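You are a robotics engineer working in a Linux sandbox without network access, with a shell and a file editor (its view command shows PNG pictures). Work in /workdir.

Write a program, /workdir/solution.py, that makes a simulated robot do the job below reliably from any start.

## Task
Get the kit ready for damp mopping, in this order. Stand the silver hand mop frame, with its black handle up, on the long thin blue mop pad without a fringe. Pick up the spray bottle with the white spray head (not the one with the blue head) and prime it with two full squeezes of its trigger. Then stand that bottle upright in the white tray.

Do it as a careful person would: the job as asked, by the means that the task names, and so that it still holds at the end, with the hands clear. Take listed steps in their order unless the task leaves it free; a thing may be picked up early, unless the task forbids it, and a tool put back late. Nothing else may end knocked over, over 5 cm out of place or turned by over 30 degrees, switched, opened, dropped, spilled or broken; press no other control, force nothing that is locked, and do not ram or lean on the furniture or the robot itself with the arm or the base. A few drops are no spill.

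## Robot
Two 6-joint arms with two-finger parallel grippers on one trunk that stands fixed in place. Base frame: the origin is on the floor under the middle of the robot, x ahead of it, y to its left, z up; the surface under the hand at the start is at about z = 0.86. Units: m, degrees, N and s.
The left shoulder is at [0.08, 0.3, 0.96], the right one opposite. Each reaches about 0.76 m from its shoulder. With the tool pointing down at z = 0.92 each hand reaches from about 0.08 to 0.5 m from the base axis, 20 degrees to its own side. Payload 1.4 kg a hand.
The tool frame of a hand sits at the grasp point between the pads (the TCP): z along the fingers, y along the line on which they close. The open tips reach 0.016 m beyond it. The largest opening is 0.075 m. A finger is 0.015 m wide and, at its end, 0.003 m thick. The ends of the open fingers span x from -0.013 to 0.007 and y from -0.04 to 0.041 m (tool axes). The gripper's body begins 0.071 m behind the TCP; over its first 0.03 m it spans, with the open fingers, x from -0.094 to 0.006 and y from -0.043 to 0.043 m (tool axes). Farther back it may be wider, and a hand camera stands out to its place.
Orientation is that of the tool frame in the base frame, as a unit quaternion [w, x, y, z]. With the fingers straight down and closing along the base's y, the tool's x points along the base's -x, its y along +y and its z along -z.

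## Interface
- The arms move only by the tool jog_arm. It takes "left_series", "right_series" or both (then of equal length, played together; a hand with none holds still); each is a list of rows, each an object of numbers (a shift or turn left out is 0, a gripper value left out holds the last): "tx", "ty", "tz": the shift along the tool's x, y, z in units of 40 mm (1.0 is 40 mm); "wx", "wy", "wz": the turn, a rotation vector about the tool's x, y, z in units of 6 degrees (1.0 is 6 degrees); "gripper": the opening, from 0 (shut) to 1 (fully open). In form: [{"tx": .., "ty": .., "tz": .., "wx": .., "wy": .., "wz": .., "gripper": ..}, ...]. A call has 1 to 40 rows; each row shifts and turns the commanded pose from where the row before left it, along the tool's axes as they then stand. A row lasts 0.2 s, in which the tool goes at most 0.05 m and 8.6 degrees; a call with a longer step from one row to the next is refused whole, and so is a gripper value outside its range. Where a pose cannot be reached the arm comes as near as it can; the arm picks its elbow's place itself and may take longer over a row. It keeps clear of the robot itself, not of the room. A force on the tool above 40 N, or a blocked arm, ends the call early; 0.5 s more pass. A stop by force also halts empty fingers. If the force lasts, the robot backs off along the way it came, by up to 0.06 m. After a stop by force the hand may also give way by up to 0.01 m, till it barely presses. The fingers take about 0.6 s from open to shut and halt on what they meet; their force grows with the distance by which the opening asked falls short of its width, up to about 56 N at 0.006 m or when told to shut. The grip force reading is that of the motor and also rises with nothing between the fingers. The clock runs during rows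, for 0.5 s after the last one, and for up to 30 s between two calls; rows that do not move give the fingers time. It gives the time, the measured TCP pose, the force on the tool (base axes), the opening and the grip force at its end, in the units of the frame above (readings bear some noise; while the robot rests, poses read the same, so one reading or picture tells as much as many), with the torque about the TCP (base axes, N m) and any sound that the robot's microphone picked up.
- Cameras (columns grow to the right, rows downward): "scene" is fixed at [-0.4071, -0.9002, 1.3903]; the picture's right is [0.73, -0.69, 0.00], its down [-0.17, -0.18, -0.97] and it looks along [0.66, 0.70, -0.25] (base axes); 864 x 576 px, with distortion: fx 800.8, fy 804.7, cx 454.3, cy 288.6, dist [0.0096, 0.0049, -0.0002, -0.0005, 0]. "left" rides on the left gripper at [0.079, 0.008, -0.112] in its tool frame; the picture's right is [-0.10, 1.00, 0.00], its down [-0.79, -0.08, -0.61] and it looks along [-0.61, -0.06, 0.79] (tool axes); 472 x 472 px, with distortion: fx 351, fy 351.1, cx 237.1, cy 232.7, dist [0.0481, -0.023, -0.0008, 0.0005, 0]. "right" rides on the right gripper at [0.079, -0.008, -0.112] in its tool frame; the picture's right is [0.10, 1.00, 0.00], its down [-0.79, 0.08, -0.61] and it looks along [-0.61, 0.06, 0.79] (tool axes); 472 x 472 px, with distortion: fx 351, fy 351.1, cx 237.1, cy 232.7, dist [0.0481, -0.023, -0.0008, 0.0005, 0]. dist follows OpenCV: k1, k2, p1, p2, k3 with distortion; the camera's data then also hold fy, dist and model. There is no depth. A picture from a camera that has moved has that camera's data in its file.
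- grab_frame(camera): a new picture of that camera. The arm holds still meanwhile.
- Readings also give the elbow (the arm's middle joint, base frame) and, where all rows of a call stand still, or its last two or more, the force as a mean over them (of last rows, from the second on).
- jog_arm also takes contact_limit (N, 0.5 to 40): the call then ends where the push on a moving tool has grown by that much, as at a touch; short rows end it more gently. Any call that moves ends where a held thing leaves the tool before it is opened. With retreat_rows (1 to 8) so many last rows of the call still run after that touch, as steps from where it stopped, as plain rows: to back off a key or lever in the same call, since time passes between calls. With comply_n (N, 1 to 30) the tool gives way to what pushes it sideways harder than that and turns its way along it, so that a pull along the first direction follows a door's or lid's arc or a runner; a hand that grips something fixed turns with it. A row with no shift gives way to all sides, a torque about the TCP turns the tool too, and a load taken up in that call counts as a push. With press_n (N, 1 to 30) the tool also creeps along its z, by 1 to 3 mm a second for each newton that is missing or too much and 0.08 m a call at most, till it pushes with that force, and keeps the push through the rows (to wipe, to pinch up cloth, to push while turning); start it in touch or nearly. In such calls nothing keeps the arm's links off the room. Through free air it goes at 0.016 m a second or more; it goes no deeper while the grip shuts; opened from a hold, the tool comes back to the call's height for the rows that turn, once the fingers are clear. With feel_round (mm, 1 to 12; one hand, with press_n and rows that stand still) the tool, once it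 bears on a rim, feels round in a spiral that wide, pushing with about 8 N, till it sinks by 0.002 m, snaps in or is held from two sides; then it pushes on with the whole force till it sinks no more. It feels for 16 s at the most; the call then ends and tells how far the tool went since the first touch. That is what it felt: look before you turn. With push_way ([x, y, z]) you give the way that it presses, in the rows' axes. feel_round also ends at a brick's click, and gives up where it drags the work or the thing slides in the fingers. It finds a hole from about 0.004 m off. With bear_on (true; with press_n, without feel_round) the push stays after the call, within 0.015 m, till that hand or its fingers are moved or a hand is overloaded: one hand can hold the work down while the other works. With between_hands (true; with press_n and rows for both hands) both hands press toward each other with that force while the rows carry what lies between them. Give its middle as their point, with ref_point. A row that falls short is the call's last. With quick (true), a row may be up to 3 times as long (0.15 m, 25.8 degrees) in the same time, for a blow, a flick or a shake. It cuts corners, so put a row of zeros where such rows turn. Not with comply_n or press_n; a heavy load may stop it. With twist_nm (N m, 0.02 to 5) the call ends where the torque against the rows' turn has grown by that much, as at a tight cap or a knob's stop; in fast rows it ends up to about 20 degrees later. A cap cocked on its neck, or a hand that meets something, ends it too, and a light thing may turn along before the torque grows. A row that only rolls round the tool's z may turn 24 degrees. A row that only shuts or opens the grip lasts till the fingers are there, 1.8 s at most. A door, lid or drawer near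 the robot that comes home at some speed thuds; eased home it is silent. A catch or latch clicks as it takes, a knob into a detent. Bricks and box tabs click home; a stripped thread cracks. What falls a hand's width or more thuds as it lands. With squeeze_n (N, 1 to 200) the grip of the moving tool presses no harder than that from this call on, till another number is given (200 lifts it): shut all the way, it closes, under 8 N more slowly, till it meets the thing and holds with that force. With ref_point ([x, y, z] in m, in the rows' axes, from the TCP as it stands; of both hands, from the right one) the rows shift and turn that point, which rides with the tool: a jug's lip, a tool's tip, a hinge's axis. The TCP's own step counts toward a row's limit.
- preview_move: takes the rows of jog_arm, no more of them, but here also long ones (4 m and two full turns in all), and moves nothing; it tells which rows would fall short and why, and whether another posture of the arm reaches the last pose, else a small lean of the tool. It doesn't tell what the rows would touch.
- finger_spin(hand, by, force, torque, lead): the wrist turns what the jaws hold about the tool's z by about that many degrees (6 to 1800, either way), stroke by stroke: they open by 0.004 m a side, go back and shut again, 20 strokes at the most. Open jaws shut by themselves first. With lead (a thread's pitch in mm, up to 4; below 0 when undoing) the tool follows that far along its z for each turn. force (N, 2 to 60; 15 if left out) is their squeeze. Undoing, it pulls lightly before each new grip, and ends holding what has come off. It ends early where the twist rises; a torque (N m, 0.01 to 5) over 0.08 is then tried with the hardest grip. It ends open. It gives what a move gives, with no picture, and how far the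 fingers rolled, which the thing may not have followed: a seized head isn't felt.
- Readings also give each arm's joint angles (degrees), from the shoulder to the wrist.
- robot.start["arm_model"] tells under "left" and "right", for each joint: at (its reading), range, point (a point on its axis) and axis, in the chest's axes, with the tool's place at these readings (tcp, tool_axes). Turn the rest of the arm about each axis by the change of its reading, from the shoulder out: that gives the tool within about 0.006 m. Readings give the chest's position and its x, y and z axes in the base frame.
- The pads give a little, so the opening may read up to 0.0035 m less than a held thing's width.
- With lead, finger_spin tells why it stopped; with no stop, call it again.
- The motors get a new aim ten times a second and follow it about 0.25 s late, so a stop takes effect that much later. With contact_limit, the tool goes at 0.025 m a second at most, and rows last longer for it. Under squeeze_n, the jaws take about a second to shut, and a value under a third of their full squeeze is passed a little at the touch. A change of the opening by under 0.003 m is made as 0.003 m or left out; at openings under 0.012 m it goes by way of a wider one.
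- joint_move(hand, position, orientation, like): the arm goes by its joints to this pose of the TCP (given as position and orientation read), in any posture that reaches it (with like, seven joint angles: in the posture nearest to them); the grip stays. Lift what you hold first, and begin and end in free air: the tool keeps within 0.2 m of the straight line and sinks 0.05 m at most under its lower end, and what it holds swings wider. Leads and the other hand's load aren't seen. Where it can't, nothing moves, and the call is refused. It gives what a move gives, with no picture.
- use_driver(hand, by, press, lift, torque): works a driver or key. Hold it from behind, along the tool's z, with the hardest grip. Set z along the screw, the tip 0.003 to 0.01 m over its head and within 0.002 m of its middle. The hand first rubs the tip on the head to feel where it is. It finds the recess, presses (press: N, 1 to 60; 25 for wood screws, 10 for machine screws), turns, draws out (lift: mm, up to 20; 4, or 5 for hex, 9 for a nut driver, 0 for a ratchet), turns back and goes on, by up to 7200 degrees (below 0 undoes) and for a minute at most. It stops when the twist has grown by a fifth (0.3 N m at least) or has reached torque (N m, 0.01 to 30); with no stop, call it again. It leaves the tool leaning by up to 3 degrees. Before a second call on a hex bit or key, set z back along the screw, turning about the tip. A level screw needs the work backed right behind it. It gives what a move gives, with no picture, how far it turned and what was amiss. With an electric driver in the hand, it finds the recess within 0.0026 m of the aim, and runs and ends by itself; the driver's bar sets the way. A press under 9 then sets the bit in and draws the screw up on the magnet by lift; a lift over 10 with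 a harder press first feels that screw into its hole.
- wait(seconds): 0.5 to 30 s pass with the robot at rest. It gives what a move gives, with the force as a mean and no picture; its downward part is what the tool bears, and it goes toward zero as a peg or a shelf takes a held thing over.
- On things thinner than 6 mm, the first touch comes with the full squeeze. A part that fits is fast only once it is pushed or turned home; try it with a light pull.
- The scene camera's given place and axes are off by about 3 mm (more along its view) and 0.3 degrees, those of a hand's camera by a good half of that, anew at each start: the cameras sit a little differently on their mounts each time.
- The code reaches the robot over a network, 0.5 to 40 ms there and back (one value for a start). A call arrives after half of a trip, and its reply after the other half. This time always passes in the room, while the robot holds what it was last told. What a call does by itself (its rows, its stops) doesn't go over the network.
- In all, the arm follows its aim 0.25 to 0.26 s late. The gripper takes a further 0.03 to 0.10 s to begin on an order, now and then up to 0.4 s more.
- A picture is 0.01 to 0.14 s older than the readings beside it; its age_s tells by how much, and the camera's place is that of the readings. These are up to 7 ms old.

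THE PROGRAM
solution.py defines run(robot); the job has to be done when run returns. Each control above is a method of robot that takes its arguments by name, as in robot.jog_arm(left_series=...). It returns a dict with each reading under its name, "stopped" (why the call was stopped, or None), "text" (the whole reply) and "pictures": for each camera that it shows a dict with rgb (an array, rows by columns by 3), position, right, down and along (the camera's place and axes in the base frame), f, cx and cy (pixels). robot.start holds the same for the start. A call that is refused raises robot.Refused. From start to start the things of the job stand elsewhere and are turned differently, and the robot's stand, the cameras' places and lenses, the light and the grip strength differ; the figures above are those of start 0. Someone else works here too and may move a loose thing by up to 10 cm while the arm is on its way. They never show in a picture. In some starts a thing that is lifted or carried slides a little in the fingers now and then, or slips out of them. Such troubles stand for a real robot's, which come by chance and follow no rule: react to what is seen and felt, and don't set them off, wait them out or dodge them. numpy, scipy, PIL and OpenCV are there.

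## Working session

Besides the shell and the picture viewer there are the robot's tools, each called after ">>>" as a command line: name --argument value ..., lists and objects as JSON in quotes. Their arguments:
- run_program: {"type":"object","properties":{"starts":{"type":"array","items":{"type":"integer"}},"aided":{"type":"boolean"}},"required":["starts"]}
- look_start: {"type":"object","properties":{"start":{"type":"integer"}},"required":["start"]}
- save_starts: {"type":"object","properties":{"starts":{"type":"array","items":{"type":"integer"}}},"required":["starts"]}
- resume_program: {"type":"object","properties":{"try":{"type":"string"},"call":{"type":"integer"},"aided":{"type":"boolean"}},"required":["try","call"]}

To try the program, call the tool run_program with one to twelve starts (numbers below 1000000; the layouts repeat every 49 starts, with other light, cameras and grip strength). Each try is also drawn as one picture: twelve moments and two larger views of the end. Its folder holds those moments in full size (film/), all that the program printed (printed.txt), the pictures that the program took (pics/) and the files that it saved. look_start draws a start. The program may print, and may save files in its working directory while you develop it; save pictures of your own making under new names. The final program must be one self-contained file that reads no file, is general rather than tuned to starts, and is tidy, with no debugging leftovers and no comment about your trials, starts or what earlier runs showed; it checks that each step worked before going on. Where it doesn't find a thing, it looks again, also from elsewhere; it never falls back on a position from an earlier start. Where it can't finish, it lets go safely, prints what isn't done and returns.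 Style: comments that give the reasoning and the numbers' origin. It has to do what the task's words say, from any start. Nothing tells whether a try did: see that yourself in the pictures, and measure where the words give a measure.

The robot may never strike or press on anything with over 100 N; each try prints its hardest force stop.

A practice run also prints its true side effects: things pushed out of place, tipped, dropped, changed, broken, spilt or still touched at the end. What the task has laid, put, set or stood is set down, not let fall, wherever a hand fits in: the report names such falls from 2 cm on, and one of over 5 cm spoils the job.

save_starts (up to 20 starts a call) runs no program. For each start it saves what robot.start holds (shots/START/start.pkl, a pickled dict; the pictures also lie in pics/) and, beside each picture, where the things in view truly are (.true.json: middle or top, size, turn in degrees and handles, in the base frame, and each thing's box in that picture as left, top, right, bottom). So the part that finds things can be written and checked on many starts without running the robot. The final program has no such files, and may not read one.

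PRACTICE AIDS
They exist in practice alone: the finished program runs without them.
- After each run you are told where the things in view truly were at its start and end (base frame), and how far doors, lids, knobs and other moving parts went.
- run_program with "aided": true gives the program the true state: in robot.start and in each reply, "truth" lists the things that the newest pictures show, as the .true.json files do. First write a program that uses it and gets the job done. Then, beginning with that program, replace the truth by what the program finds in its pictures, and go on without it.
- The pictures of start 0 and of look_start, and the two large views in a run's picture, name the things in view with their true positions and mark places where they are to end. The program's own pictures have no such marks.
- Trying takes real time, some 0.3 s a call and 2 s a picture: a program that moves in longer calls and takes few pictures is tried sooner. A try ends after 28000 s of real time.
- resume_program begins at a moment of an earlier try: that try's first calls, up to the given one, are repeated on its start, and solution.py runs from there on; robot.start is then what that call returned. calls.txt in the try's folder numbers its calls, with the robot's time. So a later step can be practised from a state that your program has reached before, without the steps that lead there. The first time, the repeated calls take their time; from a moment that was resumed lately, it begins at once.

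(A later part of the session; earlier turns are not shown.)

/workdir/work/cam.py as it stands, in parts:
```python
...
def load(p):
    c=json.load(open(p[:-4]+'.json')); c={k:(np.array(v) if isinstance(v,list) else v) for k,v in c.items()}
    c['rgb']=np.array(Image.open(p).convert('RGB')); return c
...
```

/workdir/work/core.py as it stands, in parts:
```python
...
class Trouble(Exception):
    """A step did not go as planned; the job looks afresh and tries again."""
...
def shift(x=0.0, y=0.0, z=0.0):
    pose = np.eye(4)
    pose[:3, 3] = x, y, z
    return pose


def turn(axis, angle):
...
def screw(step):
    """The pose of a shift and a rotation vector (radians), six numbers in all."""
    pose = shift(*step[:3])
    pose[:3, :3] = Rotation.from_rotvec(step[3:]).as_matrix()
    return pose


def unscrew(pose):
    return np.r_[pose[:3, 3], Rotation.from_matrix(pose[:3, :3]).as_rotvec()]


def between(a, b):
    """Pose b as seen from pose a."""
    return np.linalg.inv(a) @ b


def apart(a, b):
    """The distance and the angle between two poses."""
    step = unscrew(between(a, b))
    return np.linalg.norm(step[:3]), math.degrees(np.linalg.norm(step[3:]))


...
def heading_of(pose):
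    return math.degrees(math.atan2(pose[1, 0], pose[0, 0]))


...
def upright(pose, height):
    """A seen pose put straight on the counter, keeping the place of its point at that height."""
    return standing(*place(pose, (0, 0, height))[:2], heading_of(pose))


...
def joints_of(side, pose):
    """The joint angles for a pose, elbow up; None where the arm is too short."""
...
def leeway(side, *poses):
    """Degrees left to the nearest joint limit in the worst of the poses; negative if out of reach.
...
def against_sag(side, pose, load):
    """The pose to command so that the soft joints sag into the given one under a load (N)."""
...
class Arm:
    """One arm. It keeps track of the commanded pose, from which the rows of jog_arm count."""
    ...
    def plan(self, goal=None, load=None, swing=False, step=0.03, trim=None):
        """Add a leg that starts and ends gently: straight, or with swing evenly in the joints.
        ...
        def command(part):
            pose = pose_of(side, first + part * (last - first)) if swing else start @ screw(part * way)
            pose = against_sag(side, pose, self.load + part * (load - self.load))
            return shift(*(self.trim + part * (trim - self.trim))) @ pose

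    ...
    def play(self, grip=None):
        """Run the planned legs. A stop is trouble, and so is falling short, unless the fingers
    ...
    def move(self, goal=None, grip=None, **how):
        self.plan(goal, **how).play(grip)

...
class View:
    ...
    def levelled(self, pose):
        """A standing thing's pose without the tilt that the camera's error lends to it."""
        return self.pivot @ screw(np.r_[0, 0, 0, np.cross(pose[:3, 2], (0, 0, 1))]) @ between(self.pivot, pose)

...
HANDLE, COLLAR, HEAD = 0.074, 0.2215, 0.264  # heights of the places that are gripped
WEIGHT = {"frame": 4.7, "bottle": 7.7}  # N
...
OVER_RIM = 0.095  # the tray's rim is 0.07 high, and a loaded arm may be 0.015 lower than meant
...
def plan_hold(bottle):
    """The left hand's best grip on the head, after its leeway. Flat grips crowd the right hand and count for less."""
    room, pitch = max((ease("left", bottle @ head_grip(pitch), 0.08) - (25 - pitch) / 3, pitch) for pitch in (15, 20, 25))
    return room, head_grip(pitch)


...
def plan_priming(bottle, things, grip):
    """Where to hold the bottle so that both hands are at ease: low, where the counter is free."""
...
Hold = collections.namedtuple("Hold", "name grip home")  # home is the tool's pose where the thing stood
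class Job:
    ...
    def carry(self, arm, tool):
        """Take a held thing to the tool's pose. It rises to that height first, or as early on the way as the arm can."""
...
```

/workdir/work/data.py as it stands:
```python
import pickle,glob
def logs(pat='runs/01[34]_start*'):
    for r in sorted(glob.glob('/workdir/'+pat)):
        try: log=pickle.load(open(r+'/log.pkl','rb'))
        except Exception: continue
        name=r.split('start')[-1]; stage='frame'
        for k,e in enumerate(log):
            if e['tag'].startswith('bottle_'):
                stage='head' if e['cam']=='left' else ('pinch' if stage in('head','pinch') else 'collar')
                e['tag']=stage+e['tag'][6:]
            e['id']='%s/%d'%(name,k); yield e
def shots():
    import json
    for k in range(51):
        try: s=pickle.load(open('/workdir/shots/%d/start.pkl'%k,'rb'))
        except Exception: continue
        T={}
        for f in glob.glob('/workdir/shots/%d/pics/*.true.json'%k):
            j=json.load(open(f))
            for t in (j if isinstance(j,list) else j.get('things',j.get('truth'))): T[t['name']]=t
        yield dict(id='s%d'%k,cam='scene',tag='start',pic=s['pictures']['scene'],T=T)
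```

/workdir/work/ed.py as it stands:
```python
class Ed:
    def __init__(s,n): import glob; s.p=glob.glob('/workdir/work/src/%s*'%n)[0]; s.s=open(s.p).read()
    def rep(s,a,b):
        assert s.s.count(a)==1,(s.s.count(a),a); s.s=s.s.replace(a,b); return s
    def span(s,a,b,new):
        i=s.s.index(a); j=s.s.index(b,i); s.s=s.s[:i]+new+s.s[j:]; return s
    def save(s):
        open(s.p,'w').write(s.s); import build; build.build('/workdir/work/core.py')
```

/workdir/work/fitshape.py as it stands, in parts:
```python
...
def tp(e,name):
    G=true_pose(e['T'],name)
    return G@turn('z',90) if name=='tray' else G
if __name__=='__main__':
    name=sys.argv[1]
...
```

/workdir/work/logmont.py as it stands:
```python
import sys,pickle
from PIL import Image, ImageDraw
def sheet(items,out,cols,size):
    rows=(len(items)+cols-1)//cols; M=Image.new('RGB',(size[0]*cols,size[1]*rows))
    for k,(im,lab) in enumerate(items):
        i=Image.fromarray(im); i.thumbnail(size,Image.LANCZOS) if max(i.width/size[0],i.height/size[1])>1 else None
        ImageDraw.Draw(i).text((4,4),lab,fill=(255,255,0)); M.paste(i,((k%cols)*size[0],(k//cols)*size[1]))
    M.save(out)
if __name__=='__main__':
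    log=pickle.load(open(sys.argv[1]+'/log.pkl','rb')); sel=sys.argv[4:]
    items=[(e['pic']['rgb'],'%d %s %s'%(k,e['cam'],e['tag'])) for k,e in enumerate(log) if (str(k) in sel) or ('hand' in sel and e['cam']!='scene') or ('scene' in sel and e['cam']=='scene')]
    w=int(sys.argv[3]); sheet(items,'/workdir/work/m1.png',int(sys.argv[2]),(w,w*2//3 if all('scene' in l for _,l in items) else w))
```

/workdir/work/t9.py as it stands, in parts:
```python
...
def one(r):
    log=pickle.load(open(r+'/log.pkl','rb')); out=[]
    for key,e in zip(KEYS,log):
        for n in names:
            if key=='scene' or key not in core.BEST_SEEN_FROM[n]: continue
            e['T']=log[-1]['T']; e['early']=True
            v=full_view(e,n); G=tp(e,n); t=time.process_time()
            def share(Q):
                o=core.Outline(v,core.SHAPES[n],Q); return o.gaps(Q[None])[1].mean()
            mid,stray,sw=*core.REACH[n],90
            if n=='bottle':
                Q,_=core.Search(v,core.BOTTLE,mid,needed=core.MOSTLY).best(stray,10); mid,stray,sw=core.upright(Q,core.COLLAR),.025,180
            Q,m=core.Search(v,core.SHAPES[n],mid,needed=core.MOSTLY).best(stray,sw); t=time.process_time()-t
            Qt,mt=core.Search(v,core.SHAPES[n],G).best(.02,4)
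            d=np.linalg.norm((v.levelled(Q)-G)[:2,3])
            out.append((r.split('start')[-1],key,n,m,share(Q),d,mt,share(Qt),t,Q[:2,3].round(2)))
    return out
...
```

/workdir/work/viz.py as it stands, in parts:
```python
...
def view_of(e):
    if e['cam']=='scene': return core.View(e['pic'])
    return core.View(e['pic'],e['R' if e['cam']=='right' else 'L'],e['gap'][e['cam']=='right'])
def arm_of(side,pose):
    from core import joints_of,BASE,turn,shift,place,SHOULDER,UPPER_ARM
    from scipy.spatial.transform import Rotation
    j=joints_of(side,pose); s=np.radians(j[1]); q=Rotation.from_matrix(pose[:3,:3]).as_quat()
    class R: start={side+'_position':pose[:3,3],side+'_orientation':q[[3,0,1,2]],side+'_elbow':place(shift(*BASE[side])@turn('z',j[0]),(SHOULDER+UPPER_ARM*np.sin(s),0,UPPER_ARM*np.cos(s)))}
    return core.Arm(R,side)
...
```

```bash
cd /workdir/work; cat > t13.py <<'E'
import pickle,numpy as np,core
from core import *
from viz import arm_of
from fitshape import tp
np.set_printoptions(precision=3,suppress=True,linewidth=170)
import glob
def sim(run):
    log=pickle.load(open(run+'/log.pkl','rb'))
    ks=[k for k,e in enumerate(log) if e['cam']=='left' and e['tag']=='follow']
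    if not ks: return
    k=ks[0]
    while k+1 in ks: k+=1
    e=log[k]; thing=e['fits'][-1][1]; first=upright(log[ks[0]]['fits'][-1][1],COLLAR)
    room,grip=plan_hold(first); lean=between(upright(thing,COLLAR),thing); g=lean@grip
    things={n:tp(e,n) for n in('pad','tray')}
    tool=plan_priming(first,things,g)@g
    arm=arm_of('left',thing@grip); arm.play=lambda *a: None
    class J: held={'left':Hold('bottle',0,0)}
    Job.carry(J,arm,tool)
    L=[apart(p,against_sag('left',p,7.7)) for p in (thing@grip,tool)]
    return thing@grip,tool,L,arm.queue
if __name__=='__main__':
  for r in sorted(glob.glob('/workdir/runs/02[0-35]_start*')):
    try: a,b,L,q=sim(r)
    except Exception as x: print(r,repr(x)); continue
    j=joints_of('left',a)
    print(r[-11:],a[:3,3],b[:3,3],'lead %.0f %.1f -> %.0f %.1f'%(1000*L[0][0],L[0][1],1000*L[1][0],L[1][1]),len(q),j.round())
E
python3 t13.py | sort -k11 -n -r | awk '{print}' | cut -c1-150
```

```text
020_start21 [ 0.5   -0.098  1.128] [ 0.441 -0.018  1.223] lead 87 14.9 -> 66 13.2 21 [-48.  25.  70.  11.  23. -10.]
025_start33 [ 0.484 -0.069  1.141] [ 0.438 -0.017  1.236] lead 77 13.9 -> 64 13.0 17 [-49.  22.  69.  19.  33. -16.]
023_start33 [ 0.467 -0.055  1.141] [ 0.421 -0.037  1.186] lead 71 13.2 -> 67 13.1 14 [-48.  21.  64.  32.  28. -18.]
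022_start29 [ 0.498 -0.008  1.136] [ 0.442 -0.019  1.181] lead 68 12.7 -> 63 12.6 13 [-43.  23.  61.  37.  29. -19.]
023_start32 [0.478 0.008 1.145] [ 0.438 -0.02   1.19 ] lead 62 12.2 -> 64 12.8 13 [-46.  17.  70.  33.  40. -19.]
022_start28 [0.497 0.019 1.115] [ 0.471 -0.022  1.16 ] lead 62 11.9 -> 66 12.6 13 [-43.  21.  69.  34.  37. -19.]
021_start13 [0.553 0.021 1.127] [ 0.421 -0.     1.172] lead 78 13.9 -> 64 12.8 20 [-36.  24.  67.  23.  24. -10.]
022_start20 [0.56  0.062 1.135] [0.471 0.063 1.18 ] lead 75 13.6 -> 63 12.8 17 [-31.  23.  62.  32.  21. -15.]
025_start44 [0.529 0.028 1.13 ] [0.47  0.021 1.175] lead 73 13.4 -> 65 12.8 15 [-36.  21.  67.  30.  24. -14.]
023_start41 [ 0.518 -0.013  1.127] [0.44  0.021 1.172] lead 73 13.4 -> 65 13.0 16 [-43.  22.  70.  21.  35. -16.]
023_start35 [0.561 0.056 1.13 ] [0.469 0.059 1.175] lead 73 13.3 -> 65 12.9 17 [-35.  23.  70.  21.  35. -12.]
021_start15 [0.539 0.035 1.13 ] [0.47  0.039 1.175] lead 73 13.3 -> 64 12.6 15 [-35.  23.  64.  31.  24. -11.]
023_start36 [0.514 0.03  1.135] [0.471 0.023 1.18 ] lead 69 13.0 -> 66 13.0 13 [-38.  19.  68.  33.  30. -20.]
/021_start7 [0.519 0.035 1.12 ] [0.472 0.041 1.165] lead 66 12.5 -> 64 12.7 13 [-38.  22.  66.  36.  31. -21.]
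022_start22 [0.499 0.006 1.13 ] [0.468 0.018 1.175] lead 62 12.1 -> 64 12.6 11 [-44.  22.  66.  33.  40. -18.]
025_start48 [0.539 0.081 1.133] [0.471 0.081 1.178] lead 71 13.2 -> 65 12.9 15 [-31.  18.  70.  31.  23. -14.]
025_start47 [0.552 0.101 1.144] [0.469 0.105 1.189] lead 73 13.6 -> 64 13.0 16 [-29.  17.  71.  28.  27. -19.]
025_start46 [0.516 0.016 1.122] [0.472 0.021 1.167] lead 73 13.4 -> 64 12.6 14 [-36.  20.  69.  31.  17. -12.]
025_start45 [0.563 0.073 1.124] [0.471 0.062 1.169] lead 78 13.8 -> 66 13.0 17 [-27.  21.  68.  28.  12. -10.]
025_start32 [ 0.474 -0.01   1.145] [ 0.437 -0.02   1.19 ] lead 62 12.2 -> 65 12.9 11 [-48.  19.  68.  32.  42. -20.]
025_start26 [0.548 0.053 1.122] [0.47  0.061 1.167] lead 74 13.6 -> 66 13.0 16 [-35.  19.  76.  19.  31. -14.]
023_start43 [0.524 0.016 1.114] [0.441 0.019 1.159] lead 72 13.2 -> 63 12.6 16 [-40.  20.  75.  21.  32. -12.]
023_start42 [0.55  0.072 1.119] [0.472 0.058 1.164] lead 72 13.1 -> 64 12.7 16 [-30.  21.  67.  32.  20.  -8.]
023_start40 [0.551 0.053 1.127] [0.47  0.061 1.172] lead 73 13.4 -> 66 13.0 16 [-35.  21.  72.  21.  34. -15.]
023_start39 [0.533 0.076 1.132] [0.471 0.063 1.177] lead 68 12.9 -> 66 13.0 14 [-33.  19.  69.  33.  30. -21.]
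023_start38 [0.521 0.018 1.129] [0.471 0.019 1.174] lead 67 12.6 -> 66 12.8 13 [-39.  24.  61.  36.  31. -16.]
023_start37 [0.541 0.054 1.117] [0.474 0.062 1.162] lead 65 12.3 -> 64 12.7 14 [-35.  27.  58.  41.  32. -25.]
023_start34 [0.547 0.065 1.124] [0.473 0.063 1.169] lead 71 13.1 -> 65 12.8 16 [-31.  22.  64.  35.  22. -18.]
022_start31 [0.501 0.004 1.126] [0.441 0.002 1.171] lead 67 12.7 -> 65 12.9 14 [-42.  21.  67.  33.  33. -22.]
022_start27 [0.532 0.03  1.136] [0.438 0.043 1.181] lead 74 13.7 -> 65 13.1 17 [-37.  19.  71.  25.  28. -16.]
022_start26 [0.545 0.056 1.121] [0.471 0.061 1.166] lead 74 13.5 -> 65 12.9 16 [-34.  19.  75.  22.  28. -13.]
022_start24 [0.566 0.065 1.128] [0.469 0.103 1.173] lead 80 14.3 -> 66 13.2 18 [-31.  19.  75.  16.  25. -14.]
022_start23 [0.562 0.054 1.136] [0.467 0.059 1.181] lead 77 13.9 -> 66 13.1 17 [-34.  21.  73.  16.  31.  -9.]
022_start19 [0.548 0.118 1.134] [0.471 0.122 1.179] lead 69 13.0 -> 66 13.1 15 [-27.  17.  71.  32.  26. -16.]
022_start18 [0.515 0.019 1.106] [0.472 0.014 1.151] lead 62 11.8 -> 66 12.6 13 [-40.  26.  60.  41.  31. -13.]
021_start18 [0.498 0.068 1.139] [0.468 0.02  1.184] lead 65 12.7 -> 65 12.8 13 [-37.  11.  80.  27.  33. -15.]
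021_start17 [ 0.465 -0.069  1.13 ] [ 0.418 -0.04   1.175] lead 72 13.3 -> 69 13.4 14 [-52.  20.  73.  19.  37. -14.]
021_start16 [0.537 0.051 1.129] [0.469 0.062 1.174] lead 72 13.3 -> 64 12.8 15 [-35.  19.  71.  27.  29. -16.]
021_start14 [0.561 0.032 1.119] [0.44  0.02  1.164] lead 78 13.9 -> 64 12.8 19 [-35.  24.  70.  20.  27. -11.]
021_start11 [0.555 0.054 1.112] [0.473 0.059 1.157] lead 68 12.6 -> 65 12.7 15 [-33.  28.  58.  38.  28. -17.]
021_start10 [0.536 0.125 1.126] [0.47  0.122 1.171] lead 72 13.5 -> 65 13.1 15 [-26.  10.  82.  24.  21. -13.]
/workdir/runs/022_start30 Trouble('the left hand cannot reach [0.55 0.06 1.15]')
/021_start9 [0.561 0.067 1.128] [0.469 0.06  1.173] lead 77 13.9 -> 66 13.1 17 [-32.  19.  75.  18.  27. -11.]
/021_start8 [0.559 0.098 1.129] [0.469 0.103 1.174] lead 73 13.4 -> 66 13.1 17 [-29.  19.  71.  27.  27. -17.]
/021_start6 [0.481 0.029 1.142] [0.439 0.024 1.187] lead 69 13.3 -> 65 13.1 12 [-41.  10.  80.  26.  30. -20.]
/020_start5 [0.553 0.086 1.131] [0.47  0.082 1.176] lead 72 13.3 -> 64 12.8 16 [-31.  19.  69.  29.  27. -16.]
/020_start4 [0.552 0.052 1.121] [0.47  0.06  1.166] lead 72 13.1 -> 66 13.0 16 [-34.  24.  66.  29.  29. -15.]
/020_start3 [0.484 0.033 1.138] [0.438 0.023 1.183] lead 68 13.1 -> 64 12.9 13 [-41.  10.  81.  25.  32. -18.]
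/020_start2 [0.53  0.024 1.121] [0.47  0.021 1.166] lead 75 13.6 -> 65 12.8 15 [-36.  20.  71.  26.  20. -11.]
/020_start1 [0.539 0.036 1.128] [0.471 0.041 1.173] lead 74 13.5 -> 65 12.8 15 [-34.  22.  66.  30.  21. -12.]
```

```bash
cd /workdir; grep -l "blocked" runs/*/dev.txt runs/*/printed.txt 2>/dev/null; grep -h "lead" runs/02[0-5]_*/dev.txt | awk '{for(i=1;i<=NF;i++) if($i=="lead") print $(i+1),$1,$2}' | sort -n -r | head; cat > solution.py <<'E'
import sys; sys.path.insert(0,'/workdir/work')
import core,numpy as np
from core import *
np.set_printoptions(precision=1,suppress=True,linewidth=170)
def run(robot):
    a=Arm(robot,'left'); P=a.pose
    def tell(tag):
        print(tag,'lead %.0f mm %.1f deg'%(1000*apart(a.pose,a.command)[0],apart(a.pose,a.command)[1]),joints_of('left',a.command)-joints_of('left',a.pose),'miss',1000*(a.pose-a.goal)[:3,3],a.reply['left_wrist_force'],a.reply['t'])
    def still(n):
        a.queue=[a.command]*n; a.play(); tell('still%d'%n)
    try:
        a.move(shift(z=.04)@P,load=7.7,step=.02); tell('up')
        still(1); still(2); still(3); still(5); still(10)
        T=shift(-.037,-.01,.045)@P
        a.move(T,step=.02); tell('side')
        still(1); still(2); still(3); still(5); still(10)
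    except Trouble as t: print(t)
E
```

```text
runs/025_start32/dev.txt
runs/007_start25/printed.txt
runs/008_start25/printed.txt
runs/009_start25/printed.txt
runs/011_start25/printed.txt
runs/012_start25/printed.txt
runs/025_start32/printed.txt
runs/026_start32/printed.txt
54 withdraw l
54 withdraw l
54 carry_frame r
53 withdraw l
52 withdraw l
52 withdraw l
52 withdraw l
51 withdraw l
51 withdraw l
51 carry_frame r
```

>>> resume_program --try "025_start32" --call 120

```text
start 32: the program ran to its end; ended at 226 s after 12 calls; force stops 0; side effects: spray disinfectant/cap is still touched; picture: runs/027_start32/film.png
truly, at the start (base frame, m): hand mop frame middle [0.447, -0.329, 0.902], turned -87.0 degrees; damp mop pad middle [0.6, -0.36, 0.865], its own corners [[0.539, -0.161, 0.865], [0.526, -0.554, 0.865], [0.661, -0.559, 0.865], [0.674, -0.166, 0.865]], 100% lying open; disinfectant spray bottle middle [0.55, -0.04, 0.975], turned -90.0 degrees; trigger middle [0.55, -0.003, 1.094], turned to -0.0 degrees (shut 0.0, open 20.0); soaking tray middle [0.521, 0.257, 0.895], turned 0.0 degrees; glove drawer middle [0.54, -0.607, 0.719], slid to 0.0 (shut 0.0, open 0.4); pad drawer middle [0.54, 0.507, 0.719], slid to 0.0 (shut 0.0, open 0.4); high absorbency mop pad middle [0.75, 0.22, 0.871], its own corners [[0.673, 0.417, 0.871], [0.687, 0.018, 0.871], [0.827, 0.023, 0.871], [0.813, 0.422, 0.871]], 100% lying open; brush drawer middle [0.54, -0.05, 0.719], slid to 0.0 (shut 0.0, open 0.4)
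truly, at the end (base frame, m): hand mop frame middle [0.615, -0.354, 0.912], turned -91.0 degrees; damp mop pad middle [0.596, -0.367, 0.865], its own corners [[0.534, -0.168, 0.865], [0.524, -0.562, 0.865], [0.659, -0.566, 0.865], [0.669, -0.172, 0.865]], 100% lying open; disinfectant spray bottle middle [0.451, -0.016, 1.012], turned 177.0 degrees; trigger middle [0.489, -0.019, 1.131], turned to -0.0 degrees (shut 0.0, open 20.0); soaking tray middle [0.521, 0.257, 0.895], turned 0.0 degrees; spray head middle [0.463, -0.017, 1.048], turned 177.0 degrees; brush drawer middle [0.54, -0.05, 0.719], slid to 0.0 (shut 0.0, open 0.4)
truly, parts that move: trigger turns from 0 (shut) to 20 (open) degrees: -0 at the start, -0 to -0 on the way, -0 at the end; glove drawer slides from 0 (shut) to 400 (open) mm: 0 at the start, 0 to 0 on the way, 0 at the end; pad drawer slides from 0 (shut) to 400 (open) mm: 0 at the start, 0 to 0 on the way, 0 at the end; brush drawer slides from 0 (shut) to 400 (open) mm: 0 at the start, 0 to 0 on the way, 0 at the end; trigger turns from 0 (shut) to 20 (open) degrees: -0 at the start, -0 to -0 on the way, -0 at the end; trigger turns from 0 (shut) to 20 (open) degrees: -0 at the start, -0 to -0 on the way, -0 at the end
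up lead 54 mm 10.9 deg [ 0.2 -2.  -2.5 -6.4  1.5  0.2] miss [-1.4  1.3  5.6] [-6.9, 10.4, -17.5] 211.1
still1 lead 54 mm 11.0 deg [ 0.2 -2.1 -2.3 -6.6  1.5  0.1] miss [-1.3  1.5  5.5] [-3.6, 5.3, -13.5] 211.8
still2 lead 54 mm 11.0 deg [ 0.2 -2.1 -2.3 -6.6  1.5  0.1] miss [-1.3  1.5  5.5] [-2.9, 5.5, -11.9] 212.8
still3 lead 54 mm 11.0 deg [ 0.2 -2.2 -2.2 -6.7  1.4  0.2] miss [-1.3  1.5  5.6] [-3.0, 4.5, -12.0] 213.9
still5 lead 54 mm 11.0 deg [ 0.2 -2.2 -2.2 -6.7  1.4  0.2] miss [-1.3  1.5  5.6] [-3.6, 5.0, -12.3] 215.4
still10 lead 54 mm 10.9 deg [ 0.2 -2.1 -2.2 -6.6  1.5  0.2] miss [-1.3  1.4  5.7] [-3.2, 3.8, -12.4] 217.9
side lead 61 mm 11.9 deg [ 0.2 -3.4 -2.  -6.2  2.5 -0. ] miss [ 1.4 -4.6 -5.8] [1.9, -1.1, -7.1] 218.8
still1 lead 60 mm 11.8 deg [ 0.2 -3.4 -1.8 -6.4  2.3  0.1] miss [ 1.5 -3.4 -4.6] [4.2, -6.3, -1.8] 219.5
still2 lead 60 mm 11.8 deg [ 0.1 -3.2 -2.1 -6.1  2.5 -0. ] miss [ 1.5 -3.3 -4.6] [3.7, -5.5, -1.5] 220.4
still3 lead 60 mm 11.8 deg [ 0.1 -3.2 -2.1 -6.1  2.5 -0. ] miss [ 1.5 -3.3 -4.6] [4.4, -6.3, -3.2] 221.6
still5 lead 60 mm 11.8 deg [ 0.1 -3.2 -2.2 -6.1  2.5 -0. ] miss [ 1.4 -3.2 -4.6] [4.5, -5.8, -2.5] 223.1
still10 lead 60 mm 11.8 deg [ 0.1 -3.2 -2.2 -6.1  2.5 -0. ] miss [ 1.4 -3.2 -4.6] [3.4, -4.9, -3.0] 225.6
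```

```bash
cd /workdir; cat > solution.py <<'E'
import sys; sys.path.insert(0,'/workdir/work')
import core,numpy as np,pickle
from core import *
from viz import view_of
from fitshape import tp
np.set_printoptions(precision=3,suppress=True,linewidth=170)
def run(robot):
    log=pickle.load(open('/workdir/runs/025_start32/log.pkl','rb'))
    thing=log[40]['fits'][-1][1]; first=upright(log[35]['fits'][-1][1],COLLAR)
    room,grip=plan_hold(first); lean=between(upright(thing,COLLAR),thing); g=lean@grip
    things={'pad':tp(log[40],'pad'),'tray':upright(view_of(log[28]).levelled(log[28]['fits'][-1][1]),0)}
    S=plan_priming(first,things,g); tool=S@g; print(S[:3,3],heading_of(S),apart(tool,against_sag('left',tool,7.7)),joints_of('left',tool),joints_of('left',against_sag('left',tool,7.7)))
    a=Arm(robot,'left'); P=a.pose
    def tell(tag):
        print(tag,'lead %.0f mm %.1f deg'%(1000*apart(a.pose,a.command)[0],apart(a.pose,a.command)[1]),(joints_of('left',a.command)-joints_of('left',a.pose)).round(1),'miss',(1000*(a.pose-a.goal)[:3,3]).round(),a.reply['left_wrist_force'],a.reply['t'])
    def still(n):
        a.queue=[a.command]*n; a.play(); tell('still%d'%n)
    try:
        a.move(shift(z=.04)@P,load=7.7,step=.02); tell('up')
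        P=a.goal; w=unscrew(between(P,tool))
        for k in (.4,.7,.85,1):
            a.move(P@screw(k*w),step=.02); tell('side'); still(3)
        still(10)
    except Trouble as t: print(t)
E
```

```text
(no output)
```

>>> resume_program --try "025_start32" --call 120

```text
start 32: the program ran to its end; ended at 214 s after 3 calls; force stops 0; side effects: spray disinfectant/cap is still touched; picture: runs/028_start32/film.png
truly, at the start (base frame, m): hand mop frame middle [0.447, -0.329, 0.902], turned -87.0 degrees; damp mop pad middle [0.6, -0.36, 0.865], its own corners [[0.539, -0.161, 0.865], [0.526, -0.554, 0.865], [0.661, -0.559, 0.865], [0.674, -0.166, 0.865]], 100% lying open; disinfectant spray bottle middle [0.55, -0.04, 0.975], turned -90.0 degrees; trigger middle [0.55, -0.003, 1.094], turned to -0.0 degrees (shut 0.0, open 20.0); soaking tray middle [0.521, 0.257, 0.895], turned 0.0 degrees; glove drawer middle [0.54, -0.607, 0.719], slid to 0.0 (shut 0.0, open 0.4); pad drawer middle [0.54, 0.507, 0.719], slid to 0.0 (shut 0.0, open 0.4); high absorbency mop pad middle [0.75, 0.22, 0.871], its own corners [[0.673, 0.417, 0.871], [0.687, 0.018, 0.871], [0.827, 0.023, 0.871], [0.813, 0.422, 0.871]], 100% lying open; brush drawer middle [0.54, -0.05, 0.719], slid to 0.0 (shut 0.0, open 0.4)
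truly, at the end (base frame, m): hand mop frame middle [0.615, -0.354, 0.912], turned -91.0 degrees; damp mop pad middle [0.596, -0.367, 0.865], its own corners [[0.534, -0.168, 0.865], [0.524, -0.562, 0.865], [0.659, -0.566, 0.865], [0.669, -0.172, 0.865]], 100% lying open; disinfectant spray bottle middle [0.448, 0.008, 0.979], turned 171.0 degrees; trigger middle [0.497, -0.007, 1.093], turned to -0.0 degrees (shut 0.0, open 20.0); soaking tray middle [0.521, 0.257, 0.895], turned 0.0 degrees; spray head middle [0.463, 0.004, 1.014], turned 171.0 degrees; brush drawer middle [0.54, -0.05, 0.719], slid to 0.0 (shut 0.0, open 0.4); high absorbency mop pad middle [0.75, 0.22, 0.871], its own corners [[0.673, 0.417, 0.871], [0.687, 0.018, 0.871], [0.827, 0.023, 0.871], [0.813, 0.422, 0.871]], 100% lying open
truly, parts that move: trigger turns from 0 (shut) to 20 (open) degrees: -0 at the start, -0 to -0 on the way, -0 at the end; glove drawer slides from 0 (shut) to 400 (open) mm: 0 at the start, 0 to 0 on the way, 0 at the end; pad drawer slides from 0 (shut) to 400 (open) mm: 0 at the start, 0 to 0 on the way, 0 at the end; brush drawer slides from 0 (shut) to 400 (open) mm: 0 at the start, 0 to 0 on the way, 0 at the end
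[ 0.44  -0.02   0.905] -14.999999999999998 (np.float64(0.06522216087007854), 12.880479470331016) [-49.592  12.725  66.371  36.09   32.253 -13.388] [-49.592  10.145  64.112  28.124  33.752 -13.365]
up lead 54 mm 11.1 deg [ 0.1 -2.5 -1.4 -7.4  1.7  0.4] miss [-2.  2.  6.] [-4.3, 6.3, -13.8] 211.3
side lead 69 mm 13.2 deg [ 0.1 -3.6 -2.  -7.7  0.9  0.3] miss [ 2. -1. -7.] [8.8, -10.4, 1.6] 212.0
stopped in row 3 (left hand): the arm was blocked; the commanded pose is now the measured one
```

```bash
cd /workdir; python3 - <<'E'
s=open('solution.py').read()
i=s.index("    try:")
s=s[:i]+'''    def line(d,n):
        G=a.goal; a.queue=[against_sag('left',shift(*(np.array(d)*(k+1)))@G,7.7) for k in range(n)]; a.goal=shift(*(np.array(d)*n))@G; a.play(); tell('line %s'%(d,))
    try:
        a.plan(shift(z=.04)@P,load=7.7,step=.02); n=len(a.queue); a.plan(tool,step=.02); print(n,len(a.queue),[round(1000*apart(p,q)[0]) for p,q in zip(a.queue,a.queue[1:])]); a.play(); tell('no zero leg')
        still(1); still(2)
        for v in (.015,.01,.007,.005,.003,.002,.001):
            line((0,v,0),6); line((0,-v,0),6)
    except Trouble as t: print(t)
'''
open('solution.py','w').write(s)
E
```

```text
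(no output)
```

>>> resume_program --try "025_start32" --call 120

```text
start 32: the program ran to its end; ended at 213 s after 1 calls; force stops 0; side effects: spray disinfectant/cap is still touched; picture: runs/029_start32/film.png
truly, at the start (base frame, m): hand mop frame middle [0.447, -0.329, 0.902], turned -87.0 degrees; damp mop pad middle [0.6, -0.36, 0.865], its own corners [[0.539, -0.161, 0.865], [0.526, -0.554, 0.865], [0.661, -0.559, 0.865], [0.674, -0.166, 0.865]], 100% lying open; disinfectant spray bottle middle [0.55, -0.04, 0.975], turned -90.0 degrees; trigger middle [0.55, -0.003, 1.094], turned to -0.0 degrees (shut 0.0, open 20.0); soaking tray middle [0.521, 0.257, 0.895], turned 0.0 degrees; glove drawer middle [0.54, -0.607, 0.719], slid to 0.0 (shut 0.0, open 0.4); pad drawer middle [0.54, 0.507, 0.719], slid to 0.0 (shut 0.0, open 0.4); high absorbency mop pad middle [0.75, 0.22, 0.871], its own corners [[0.673, 0.417, 0.871], [0.687, 0.018, 0.871], [0.827, 0.023, 0.871], [0.813, 0.422, 0.871]], 100% lying open; brush drawer middle [0.54, -0.05, 0.719], slid to 0.0 (shut 0.0, open 0.4)
truly, at the end (base frame, m): hand mop frame middle [0.615, -0.354, 0.912], turned -91.0 degrees; damp mop pad middle [0.596, -0.367, 0.865], its own corners [[0.534, -0.168, 0.865], [0.524, -0.562, 0.865], [0.659, -0.566, 0.865], [0.669, -0.172, 0.865]], 100% lying open; disinfectant spray bottle middle [0.42, 0.01, 0.98], turned 162.0 degrees; trigger middle [0.469, -0.013, 1.092], turned to -0.0 degrees (shut 0.0, open 20.0); soaking tray middle [0.521, 0.257, 0.895], turned 0.0 degrees; spray head middle [0.435, 0.003, 1.014], turned 162.0 degrees; brush drawer middle [0.54, -0.05, 0.719], slid to 0.0 (shut 0.0, open 0.4)
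truly, parts that move: trigger turns from 0 (shut) to 20 (open) degrees: -0 at the start, -0 to -0 on the way, -0 at the end; glove drawer slides from 0 (shut) to 400 (open) mm: 0 at the start, 0 to 0 on the way, 0 at the end; pad drawer slides from 0 (shut) to 400 (open) mm: 0 at the start, 0 to 0 on the way, 0 at the end; brush drawer slides from 0 (shut) to 400 (open) mm: 0 at the start, 0 to 0 on the way, 0 at the end
[ 0.44  -0.02   0.905] -14.999999999999998 (np.float64(0.06522216087007854), 12.880479470331016) [-49.592  12.725  66.371  36.09   32.253 -13.388] [-49.592  10.145  64.112  28.124  33.752 -13.365]
8 12 [11, 16, 18, 18, 16, 11, 4, 7, 15, 15, 7]
stopped in row 12 (left hand): the arm was blocked; the commanded pose is now the measured one
```

```bash
cd /workdir; python3 - <<'E'
s=open('solution.py').read()
i=s.index("    try:")
s=s[:i]+'''    U=shift(z=.04)@P
    def jm(G,load):
        C=against_sag('left',G,load); q=Rotation.from_matrix(C[:3,:3]).as_quat()
        a.reply=robot.joint_move(hand='left',position=C[:3,3].tolist(),orientation=q[[3,0,1,2]].tolist(),like=a.reply['left_joint angles'])
        a.command,a.goal,a.load=C,G,load; print([l for l in a.reply['text'].split('\\n') if not l.startswith(('left_','right_','chest'))]); tell('jm')
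    def trial(tag,parts,T=tool):
        w=unscrew(between(a.goal,T)); G=a.goal
        a.queue=[against_sag('left',G@screw(k*w),7.7) for k in parts]; a.goal=T
        try: a.play(); tell(tag); return True
        except Trouble as t: print(tag,t); return False
    a.move(U,load=7.7,step=.02)
    for tag,parts in (('smooth4',[.16,.5,.84,1]),('even3',[.33,.67,1]),('even2',[.5,1]),('even6',np.arange(1,7)/6),('even12',np.arange(1,13)/12)):
        if trial(tag,parts): trial('back',[.33,.67,1],U)
        else: jm(U,7.7)
    jm(tool,7.7)
'''
open('solution.py','w').write(s)
E
```

```text
(no output)
```

>>> resume_program --try "025_start32" --call 120

```text
start 32: the program ran to its end; ended at 227 s after 12 calls; force stops 0; side effects: spray disinfectant/cap is still touched; picture: runs/030_start32/film.png
truly, at the start (base frame, m): hand mop frame middle [0.447, -0.329, 0.902], turned -87.0 degrees; damp mop pad middle [0.6, -0.36, 0.865], its own corners [[0.539, -0.161, 0.865], [0.526, -0.554, 0.865], [0.661, -0.559, 0.865], [0.674, -0.166, 0.865]], 100% lying open; disinfectant spray bottle middle [0.55, -0.04, 0.975], turned -90.0 degrees; trigger middle [0.55, -0.003, 1.094], turned to -0.0 degrees (shut 0.0, open 20.0); soaking tray middle [0.521, 0.257, 0.895], turned 0.0 degrees; glove drawer middle [0.54, -0.607, 0.719], slid to 0.0 (shut 0.0, open 0.4); pad drawer middle [0.54, 0.507, 0.719], slid to 0.0 (shut 0.0, open 0.4); high absorbency mop pad middle [0.75, 0.22, 0.871], its own corners [[0.673, 0.417, 0.871], [0.687, 0.018, 0.871], [0.827, 0.023, 0.871], [0.813, 0.422, 0.871]], 100% lying open; brush drawer middle [0.54, -0.05, 0.719], slid to 0.0 (shut 0.0, open 0.4)
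truly, at the end (base frame, m): hand mop frame middle [0.615, -0.354, 0.912], turned -91.0 degrees; damp mop pad middle [0.596, -0.367, 0.865], its own corners [[0.534, -0.168, 0.865], [0.524, -0.562, 0.865], [0.659, -0.566, 0.865], [0.669, -0.172, 0.865]], 100% lying open; disinfectant spray bottle middle [0.441, -0.015, 1.011], turned 162.0 degrees; trigger middle [0.481, -0.026, 1.129], turned to -0.0 degrees (shut 0.0, open 20.0); soaking tray middle [0.521, 0.257, 0.895], turned 0.0 degrees; spray head middle [0.453, -0.018, 1.047], turned 162.0 degrees; brush drawer middle [0.54, -0.05, 0.719], slid to 0.0 (shut 0.0, open 0.4)
truly, parts that move: trigger turns from 0 (shut) to 20 (open) degrees: -0 at the start, -0 to -0 on the way, -0 at the end; glove drawer slides from 0 (shut) to 400 (open) mm: 0 at the start, 0 to 0 on the way, 0 at the end; pad drawer slides from 0 (shut) to 400 (open) mm: 0 at the start, 0 to 0 on the way, 0 at the end; brush drawer slides from 0 (shut) to 400 (open) mm: 0 at the start, 0 to 0 on the way, 0 at the end
[ 0.44  -0.02   0.905] -14.999999999999998 (np.float64(0.06522216087007854), 12.880479470331016) [-49.592  12.725  66.371  36.09   32.253 -13.388] [-49.592  10.145  64.112  28.124  33.752 -13.365]
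smooth4 lead 66 mm 12.7 deg [-0.1 -3.3 -1.7 -7.8  0.7  0.1] miss [ 4.  0. -0.] [7.7, -8.6, 0.6] 212.6
back lead 55 mm 11.4 deg [-0.  -1.1 -3.9 -6.1  2.1 -0.2] miss [-3.  4.  5.] [-5.3, 6.8, -14.0] 213.7
even3 lead 64 mm 12.8 deg [ 0.  -3.5 -0.6 -9.   0.6  0.6] miss [2. 0. 2.] [6.6, -7.3, 0.8] 214.8
back lead 55 mm 11.4 deg [ 0.3 -1.4 -3.1 -6.6  1.8 -0. ] miss [-4.  2.  5.] [-6.3, 7.7, -15.0] 215.9
even2 stopped in row 2 (left hand): the arm was blocked; the commanded pose is now the measured one
['t: 218.2', 'stops so far: 1']
jm lead 51 mm 10.4 deg [-0.1 -1.9 -2.  -6.4  2.3  0.2] miss [-1.  2.  9.] [-6.6, 8.3, -16.8] 218.2
even6 lead 69 mm 13.2 deg [ 0.2 -3.3 -2.  -7.9  0.7  0.2] miss [ 2. -1. -3.] [7.0, -9.2, 2.2] 220.1
back lead 58 mm 11.8 deg [ 0.1 -1.2 -4.2 -5.7  2.7 -0.5] miss [-3.  1.  2.] [0.3, 0.4, -6.2] 221.3
even12 stopped in row 12 (left hand): the arm was blocked; the commanded pose is now the measured one
['t: 225.6', 'stops so far: 2']
jm lead 53 mm 10.7 deg [ 0.1 -2.1 -2.1 -6.2  2.4 -0. ] miss [-1. -1.  7.] [-3.6, 2.6, -11.4] 225.6
['t: 226.5', 'stops so far: 2']
jm lead 70 mm 13.5 deg [-0.1 -3.6 -1.7 -8.3  1.3  0.2] miss [ 3. -2. -5.] [5.0, -6.4, -0.7] 226.5
```

```bash
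cd /workdir/work; cat > t14.py <<'E'
from t13 import *
out=[]
for r in sorted(glob.glob('/workdir/runs/02[0-35]_start*')):
    try: a,b,L,q=sim(r)
    except Exception as x: continue
    log=pickle.load(open(r+'/log.pkl','rb'))
    k=[k for k,e in enumerate(log) if e['cam']=='left' and e['tag']=='follow'][0]
    e=[e for e in log[k:] if e['cam']=='right' and e['tag']=='follow'][0]
    if apart(e['L'],b)[0]<.018 and apart(e['L'],b)[1]<3: out.append((round(1000*apart(e['L'],q[-1])[0]),round(apart(e['L'],q[-1])[1],1),round((joints_of('left',e['L'])-joints_of('left',q[-1]))[3],1),r[-11:]))
print(*[' '.join(map(str,o)) for o in sorted(out)[::-1]],sep=' | ')
E
python3 t14.py
```

```text
Traceback (most recent call last):
  File "/workdir/work/t14.py", line 8, in <module>
    e=[e for e in log[k:] if e['cam']=='right' and e['tag']=='follow'][0]
      ~~~~~~~~~~~~~~~~~~~~~~~~~~~~~~~~~~~~~~~~~~~~~~~~~~~~~~~~~~~~~~~~^^^
IndexError: list index out of range
```

```bash
cd /workdir/work; sed -i "s/    e=\[e for e in log\[k:\] if e\['cam'\]=='right' and e\['tag'\]=='follow'\]\[0\]/    e=([e for e in log[k:] if e['cam']=='right' and e['tag']=='follow'] or log)[0]/" t14.py; python3 t14.py
```

```text
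77 12.9 6.2 021_start17 | 75 13.4 6.6 025_start26 | 74 13.3 8.1 022_start28 | 74 13.2 6.3 025_start44 | 74 12.5 5.2 /020_start2 | 73 13.8 7.6 020_start21 | 73 13.1 7.0 021_start11 | 73 13.1 6.9 023_start35 | 72 13.4 7.6 023_start37 | 71 13.6 8.3 023_start40 | 71 13.5 7.7 /021_start9 | 71 13.5 7.6 023_start42 | 71 13.1 7.3 023_start34 | 71 13.0 7.2 023_start41 | 71 13.0 7.2 /020_start3 | 71 12.7 5.7 025_start47 | 70 13.4 7.8 025_start33 | 70 13.3 7.8 022_start23 | 70 13.3 7.7 025_start45 | 70 12.5 6.6 023_start36 | 69 13.2 7.9 022_start26 | 69 13.1 7.9 023_start39 | 69 13.1 7.5 021_start13 | 69 12.9 6.3 022_start20 | 69 12.7 6.9 025_start48 | 69 12.5 6.8 023_start38 | 68 13.3 7.6 023_start43 | 67 12.9 7.5 021_start15 | 65 12.8 8.1 022_start19 | 65 12.4 7.9 /021_start7 | 64 12.5 7.2 /021_start6 | 64 12.5 6.7 023_start32 | 64 11.9 6.3 025_start46 | 63 13.2 9.5 021_start10 | 62 13.3 9.5 /020_start1 | 61 13.2 10.0 022_start27 | 60 13.5 10.9 /020_start4 | 60 13.0 10.5 022_start18 | 60 13.0 9.3 021_start16 | 59 13.2 10.3 /021_start8 | 58 13.5 10.5 021_start14 | 57 14.0 11.3 022_start24 | 57 13.6 11.7 022_start22 | 52 12.3 11.2 022_start29
```

```bash
cd /workdir/work; python3 - <<'E'
from ed import Ed
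Ed('10').span('    def play(self','    def move(self','''    def play(self, grip=None):
        """Run the planned legs. A stop is trouble, and so is falling short, unless the fingers
        are at work: then a held thing may keep the hand a few degrees off its aim."""
        queue, self.queue = [self.command] + self.queue, []
        while len(queue) > 1:
            rows = []
            for start, end in zip(queue, queue[1:41]):
                step = unscrew(between(start, end))
                row = dict(zip(("tx", "ty", "tz", "wx", "wy", "wz"), np.r_[step[:3] / 0.04, np.degrees(step[3:]) / 6].tolist()))
                rows.append(row if grip is None else {**row, "gripper": grip})
            try:
                self.reply = self.robot.jog_arm(**{self.side + "_series": rows})
            except self.robot.Refused:
                self.regain(self.pose)
                raise
            queue = queue[len(rows):]
            self.command, stop = queue[0], self.reply["stopped"]
            if stop and self.load and len(queue) == 1 and f"row {len(rows)} " in stop and "blocked" in stop:
                self.regain(self.goal)  # it had arrived: an arm that rests far below its command passes for blocked
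            elif stop or (grip is None and "out of reach" in self.reply["text"]):
                self.regain(self.pose)
                raise Trouble(stop or f"the {self.side} arm fell short")

    def regain(self, goal):
        """After a stop the command is unknown, as a load sags the arm further. A move by the joints sets it anew."""
        self.load *= self.gap > NARROWEST
        self.goal, self.trim, self.command = goal, np.zeros(3), against_sag(self.side, goal, self.load)
        x, y, z, w = Rotation.from_matrix(self.command[:3, :3]).as_quat().tolist()
        try:
            self.reply = self.robot.joint_move(hand=self.side, position=self.command[:3, 3].tolist(),
                                               orientation=[w, x, y, z], like=self.reply[self.side + "_joint angles"])
        except self.robot.Refused:
            self.command, self.goal, self.load = self.pose, self.pose, 0.0

''').span('''        self.forget()

    def forget''','    @property\n    def pose','''        self.command = self.goal = self.pose
        self.queue, self.load, self.trim = [], 0.0, np.zeros(3)
        self.before = self.goal, self.load, self.trim  # the state ahead of the queued legs

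''').rep('''by the sag under a load
''','''by the sag under a load
NARROWEST = 0.012  # all that is gripped is wider, so fingers that read less are empty
''').save()
Ed('50').rep('''        if arm.gap < 0.012:  # all that is gripped is wider
''','''        if arm.gap < NARROWEST:
''').span('        rise = tool[2, 3]','    def put_down','''        rise = tool[2, 3] - arm.goal[2, 3]
        arm.plan(shift(z=np.clip(rise, 0, LOW_LIFT)) @ arm.goal, load=WEIGHT[self.held[arm.side].name], step=0.02)
        way = unscrew(between(arm.goal, tool))
        for part in np.linspace(0, 1, 11) if rise > LOW_LIFT + 0.01 else ():
            corner = arm.goal @ screw(part * way)
            corner[2, 3] = tool[2, 3]
            if leeway(arm.side, corner) > 2:
                arm.plan(corner, step=0.02)
                break
        arm.plan(tool, step=0.02).play()

''').save()
Ed('40').rep("for lift in (0.045, OVER_RIM)","for lift in (LOW_LIFT, OVER_RIM)").rep("OVER_RIM = 0.095  #","LOW_LIFT, OVER_RIM = 0.045, 0.095  #").rep("# an arm that sags about 0.08 m below its command counts as blocked","# an arm that rests much farther below its command passes for blocked").save()
E
grep -n forget core.py; cd ..; cat > solution.py <<'E'
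import sys; sys.path.insert(0,'/workdir/work')
import devrun
def run(robot): devrun.run(robot)
E
```

```text
(no output)
```

>>> run_program --starts '[32,47]' --aided true

```text
start 32: the program ran to its end; ended at 243 s after 134 calls; force stops 0; side effects: none; picture: runs/031_start32/film.png
truly, at the start (base frame, m): hand mop frame middle [0.447, -0.329, 0.902], turned -87.0 degrees; damp mop pad middle [0.6, -0.36, 0.865], its own corners [[0.539, -0.161, 0.865], [0.526, -0.554, 0.865], [0.661, -0.559, 0.865], [0.674, -0.166, 0.865]], 100% lying open; disinfectant spray bottle middle [0.55, -0.04, 0.975], turned -90.0 degrees; trigger middle [0.55, -0.003, 1.094], turned to -0.0 degrees (shut 0.0, open 20.0); soaking tray middle [0.521, 0.257, 0.895], turned 0.0 degrees; glove drawer middle [0.54, -0.607, 0.719], slid to 0.0 (shut 0.0, open 0.4); pad drawer middle [0.54, 0.507, 0.719], slid to 0.0 (shut 0.0, open 0.4); high absorbency mop pad middle [0.75, 0.22, 0.871], its own corners [[0.673, 0.417, 0.871], [0.687, 0.018, 0.871], [0.827, 0.023, 0.871], [0.813, 0.422, 0.871]], 100% lying open; brush drawer middle [0.54, -0.05, 0.719], slid to 0.0 (shut 0.0, open 0.4)
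truly, at the end (base frame, m): hand mop frame middle [0.608, -0.361, 0.912], turned -92.0 degrees; damp mop pad middle [0.599, -0.362, 0.865], its own corners [[0.537, -0.163, 0.865], [0.525, -0.557, 0.865], [0.66, -0.561, 0.865], [0.672, -0.167, 0.865]], 100% lying open; disinfectant spray bottle middle [0.507, 0.25, 0.979], turned 163.0 degrees; trigger middle [0.542, 0.239, 1.098], turned to -0.0 degrees (shut 0.0, open 20.0); soaking tray middle [0.521, 0.257, 0.895], turned 0.0 degrees; spray head middle [0.517, 0.246, 1.015], turned 163.0 degrees
truly, parts that move: trigger turns from 0 (shut) to 20 (open) degrees: -0 at the start, -0 to 20 on the way, -0 at the end; glove drawer slides from 0 (shut) to 400 (open) mm: 0 at the start, 0 to 0 on the way, 0 at the end; pad drawer slides from 0 (shut) to 400 (open) mm: 0 at the start, 0 to 0 on the way, 0 at the end; brush drawer slides from 0 (shut) to 400 (open) mm: 0 at the start, 0 to 0 on the way, 0 at the end; trigger turns from 0 (shut) to 20 (open) degrees: -0 at the start, -0 to -0 on the way, -0 at the end; trigger turns from 0 (shut) to 20 (open) degrees: -0 at the start, -0 to -0 on the way, -0 at the end
Done: the frame stands on the pad, and the primed bottle in the tray.

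start 47: the program ran to its end; ended at 184 s after 104 calls; force stops 0; side effects: none; picture: runs/031_start47/film.png
truly, at the start (base frame, m): hand mop frame middle [0.441, -0.227, 0.902], turned 92.0 degrees; damp mop pad middle [0.6, -0.21, 0.865], its own corners [[0.539, -0.011, 0.865], [0.526, -0.404, 0.865], [0.661, -0.409, 0.865], [0.674, -0.016, 0.865]], 100% lying open; disinfectant spray bottle middle [0.55, 0.11, 0.975], turned -90.0 degrees; trigger middle [0.55, 0.147, 1.094], turned to -0.0 degrees (shut 0.0, open 20.0); soaking tray middle [0.5, 0.436, 0.895], turned 10.0 degrees; glove drawer middle [0.54, -0.457, 0.719], slid to 0.0 (shut 0.0, open 0.4); brush drawer middle [0.54, 0.1, 0.719], slid to 0.0 (shut 0.0, open 0.4); spray head middle [0.55, 0.121, 1.011], turned -90.0 degrees; high absorbency mop pad middle [0.75, 0.37, 0.871], its own corners [[0.673, 0.567, 0.871], [0.687, 0.168, 0.871], [0.827, 0.173, 0.871], [0.813, 0.572, 0.871]], 100% lying open
truly, at the end (base frame, m): hand mop frame middle [0.599, -0.218, 0.912], turned 91.0 degrees; damp mop pad middle [0.6, -0.21, 0.865], its own corners [[0.539, -0.011, 0.865], [0.526, -0.404, 0.865], [0.661, -0.409, 0.865], [0.674, -0.016, 0.865]], 100% lying open; disinfectant spray bottle middle [0.503, 0.406, 0.979], turned 177.0 degrees; trigger middle [0.54, 0.404, 1.098], turned to -0.0 degrees (shut 0.0, open 20.0); soaking tray middle [0.5, 0.436, 0.895], turned 10.0 degrees; spray head middle [0.514, 0.406, 1.015], turned 177.0 degrees
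truly, parts that move: trigger turns from 0 (shut) to 20 (open) degrees: -0 at the start, -0 to 20 on the way, -0 at the end; glove drawer slides from 0 (shut) to 400 (open) mm: 0 at the start, 0 to 0 on the way, 0 at the end; brush drawer slides from 0 (shut) to 400 (open) mm: 0 at the start, 0 to 0 on the way, 0 at the end
Done: the frame stands on the pad, and the primed bottle in the tray.
```

```bash
cd /workdir; cat > work/inject.py <<'E'
import sys; sys.path.insert(0,'/workdir/work')
import devrun, core, numpy as np
def run(robot,stale=True,block=True):
    rng=np.random.default_rng(int(abs(robot.start['pictures']['scene']['position'][0])*1e5))
    done=set(); J=core.Job
    def off():
        a=rng.uniform(0,6.28); r=rng.uniform(.06,.1); return core.shift(r*np.cos(a),r*np.sin(a))
    def spoil(job,name):
        if name in done or not stale: return False
        done.add(name); D=off(); job.things[name]=D@job.things[name]@core.turn('z',rng.uniform(-10,10)); print('stale',name,D[:2,3].round(2)); return True
    fp=J.frame_and_pad
    def frame_and_pad(s):
        r=fp(s)
        if spoil(s,'frame')|spoil(s,'pad'): return core.between(s.things['frame'],s.things['pad'])
        return r
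    J.frame_and_pad=frame_and_pad
    of=J.find
    def find(s,name):
        r=of(s,name); who=[f.function for f in __import__('inspect').stack()[1:3]]
        if (name=='bottle' and 'serve_bottle' in who) or (name=='tray' and 'stand_in_tray' in who): spoil(s,name)
        return s.things[name]
    J.find=find
    op=core.Arm.play; n=[0]
    def play(s,grip=None):
        if block and s.side=='left' and s.load and n[0]<2:
            n[0]+=1; s.queue+=s.queue[-1:]*2
        op(s,grip)
    core.Arm.play=play
    devrun.run(robot)
E
cat > solution.py <<'E'
import sys; sys.path.insert(0,'/workdir/work')
import inject
def run(robot): inject.run(robot)
E
```

```text
(no output)
```

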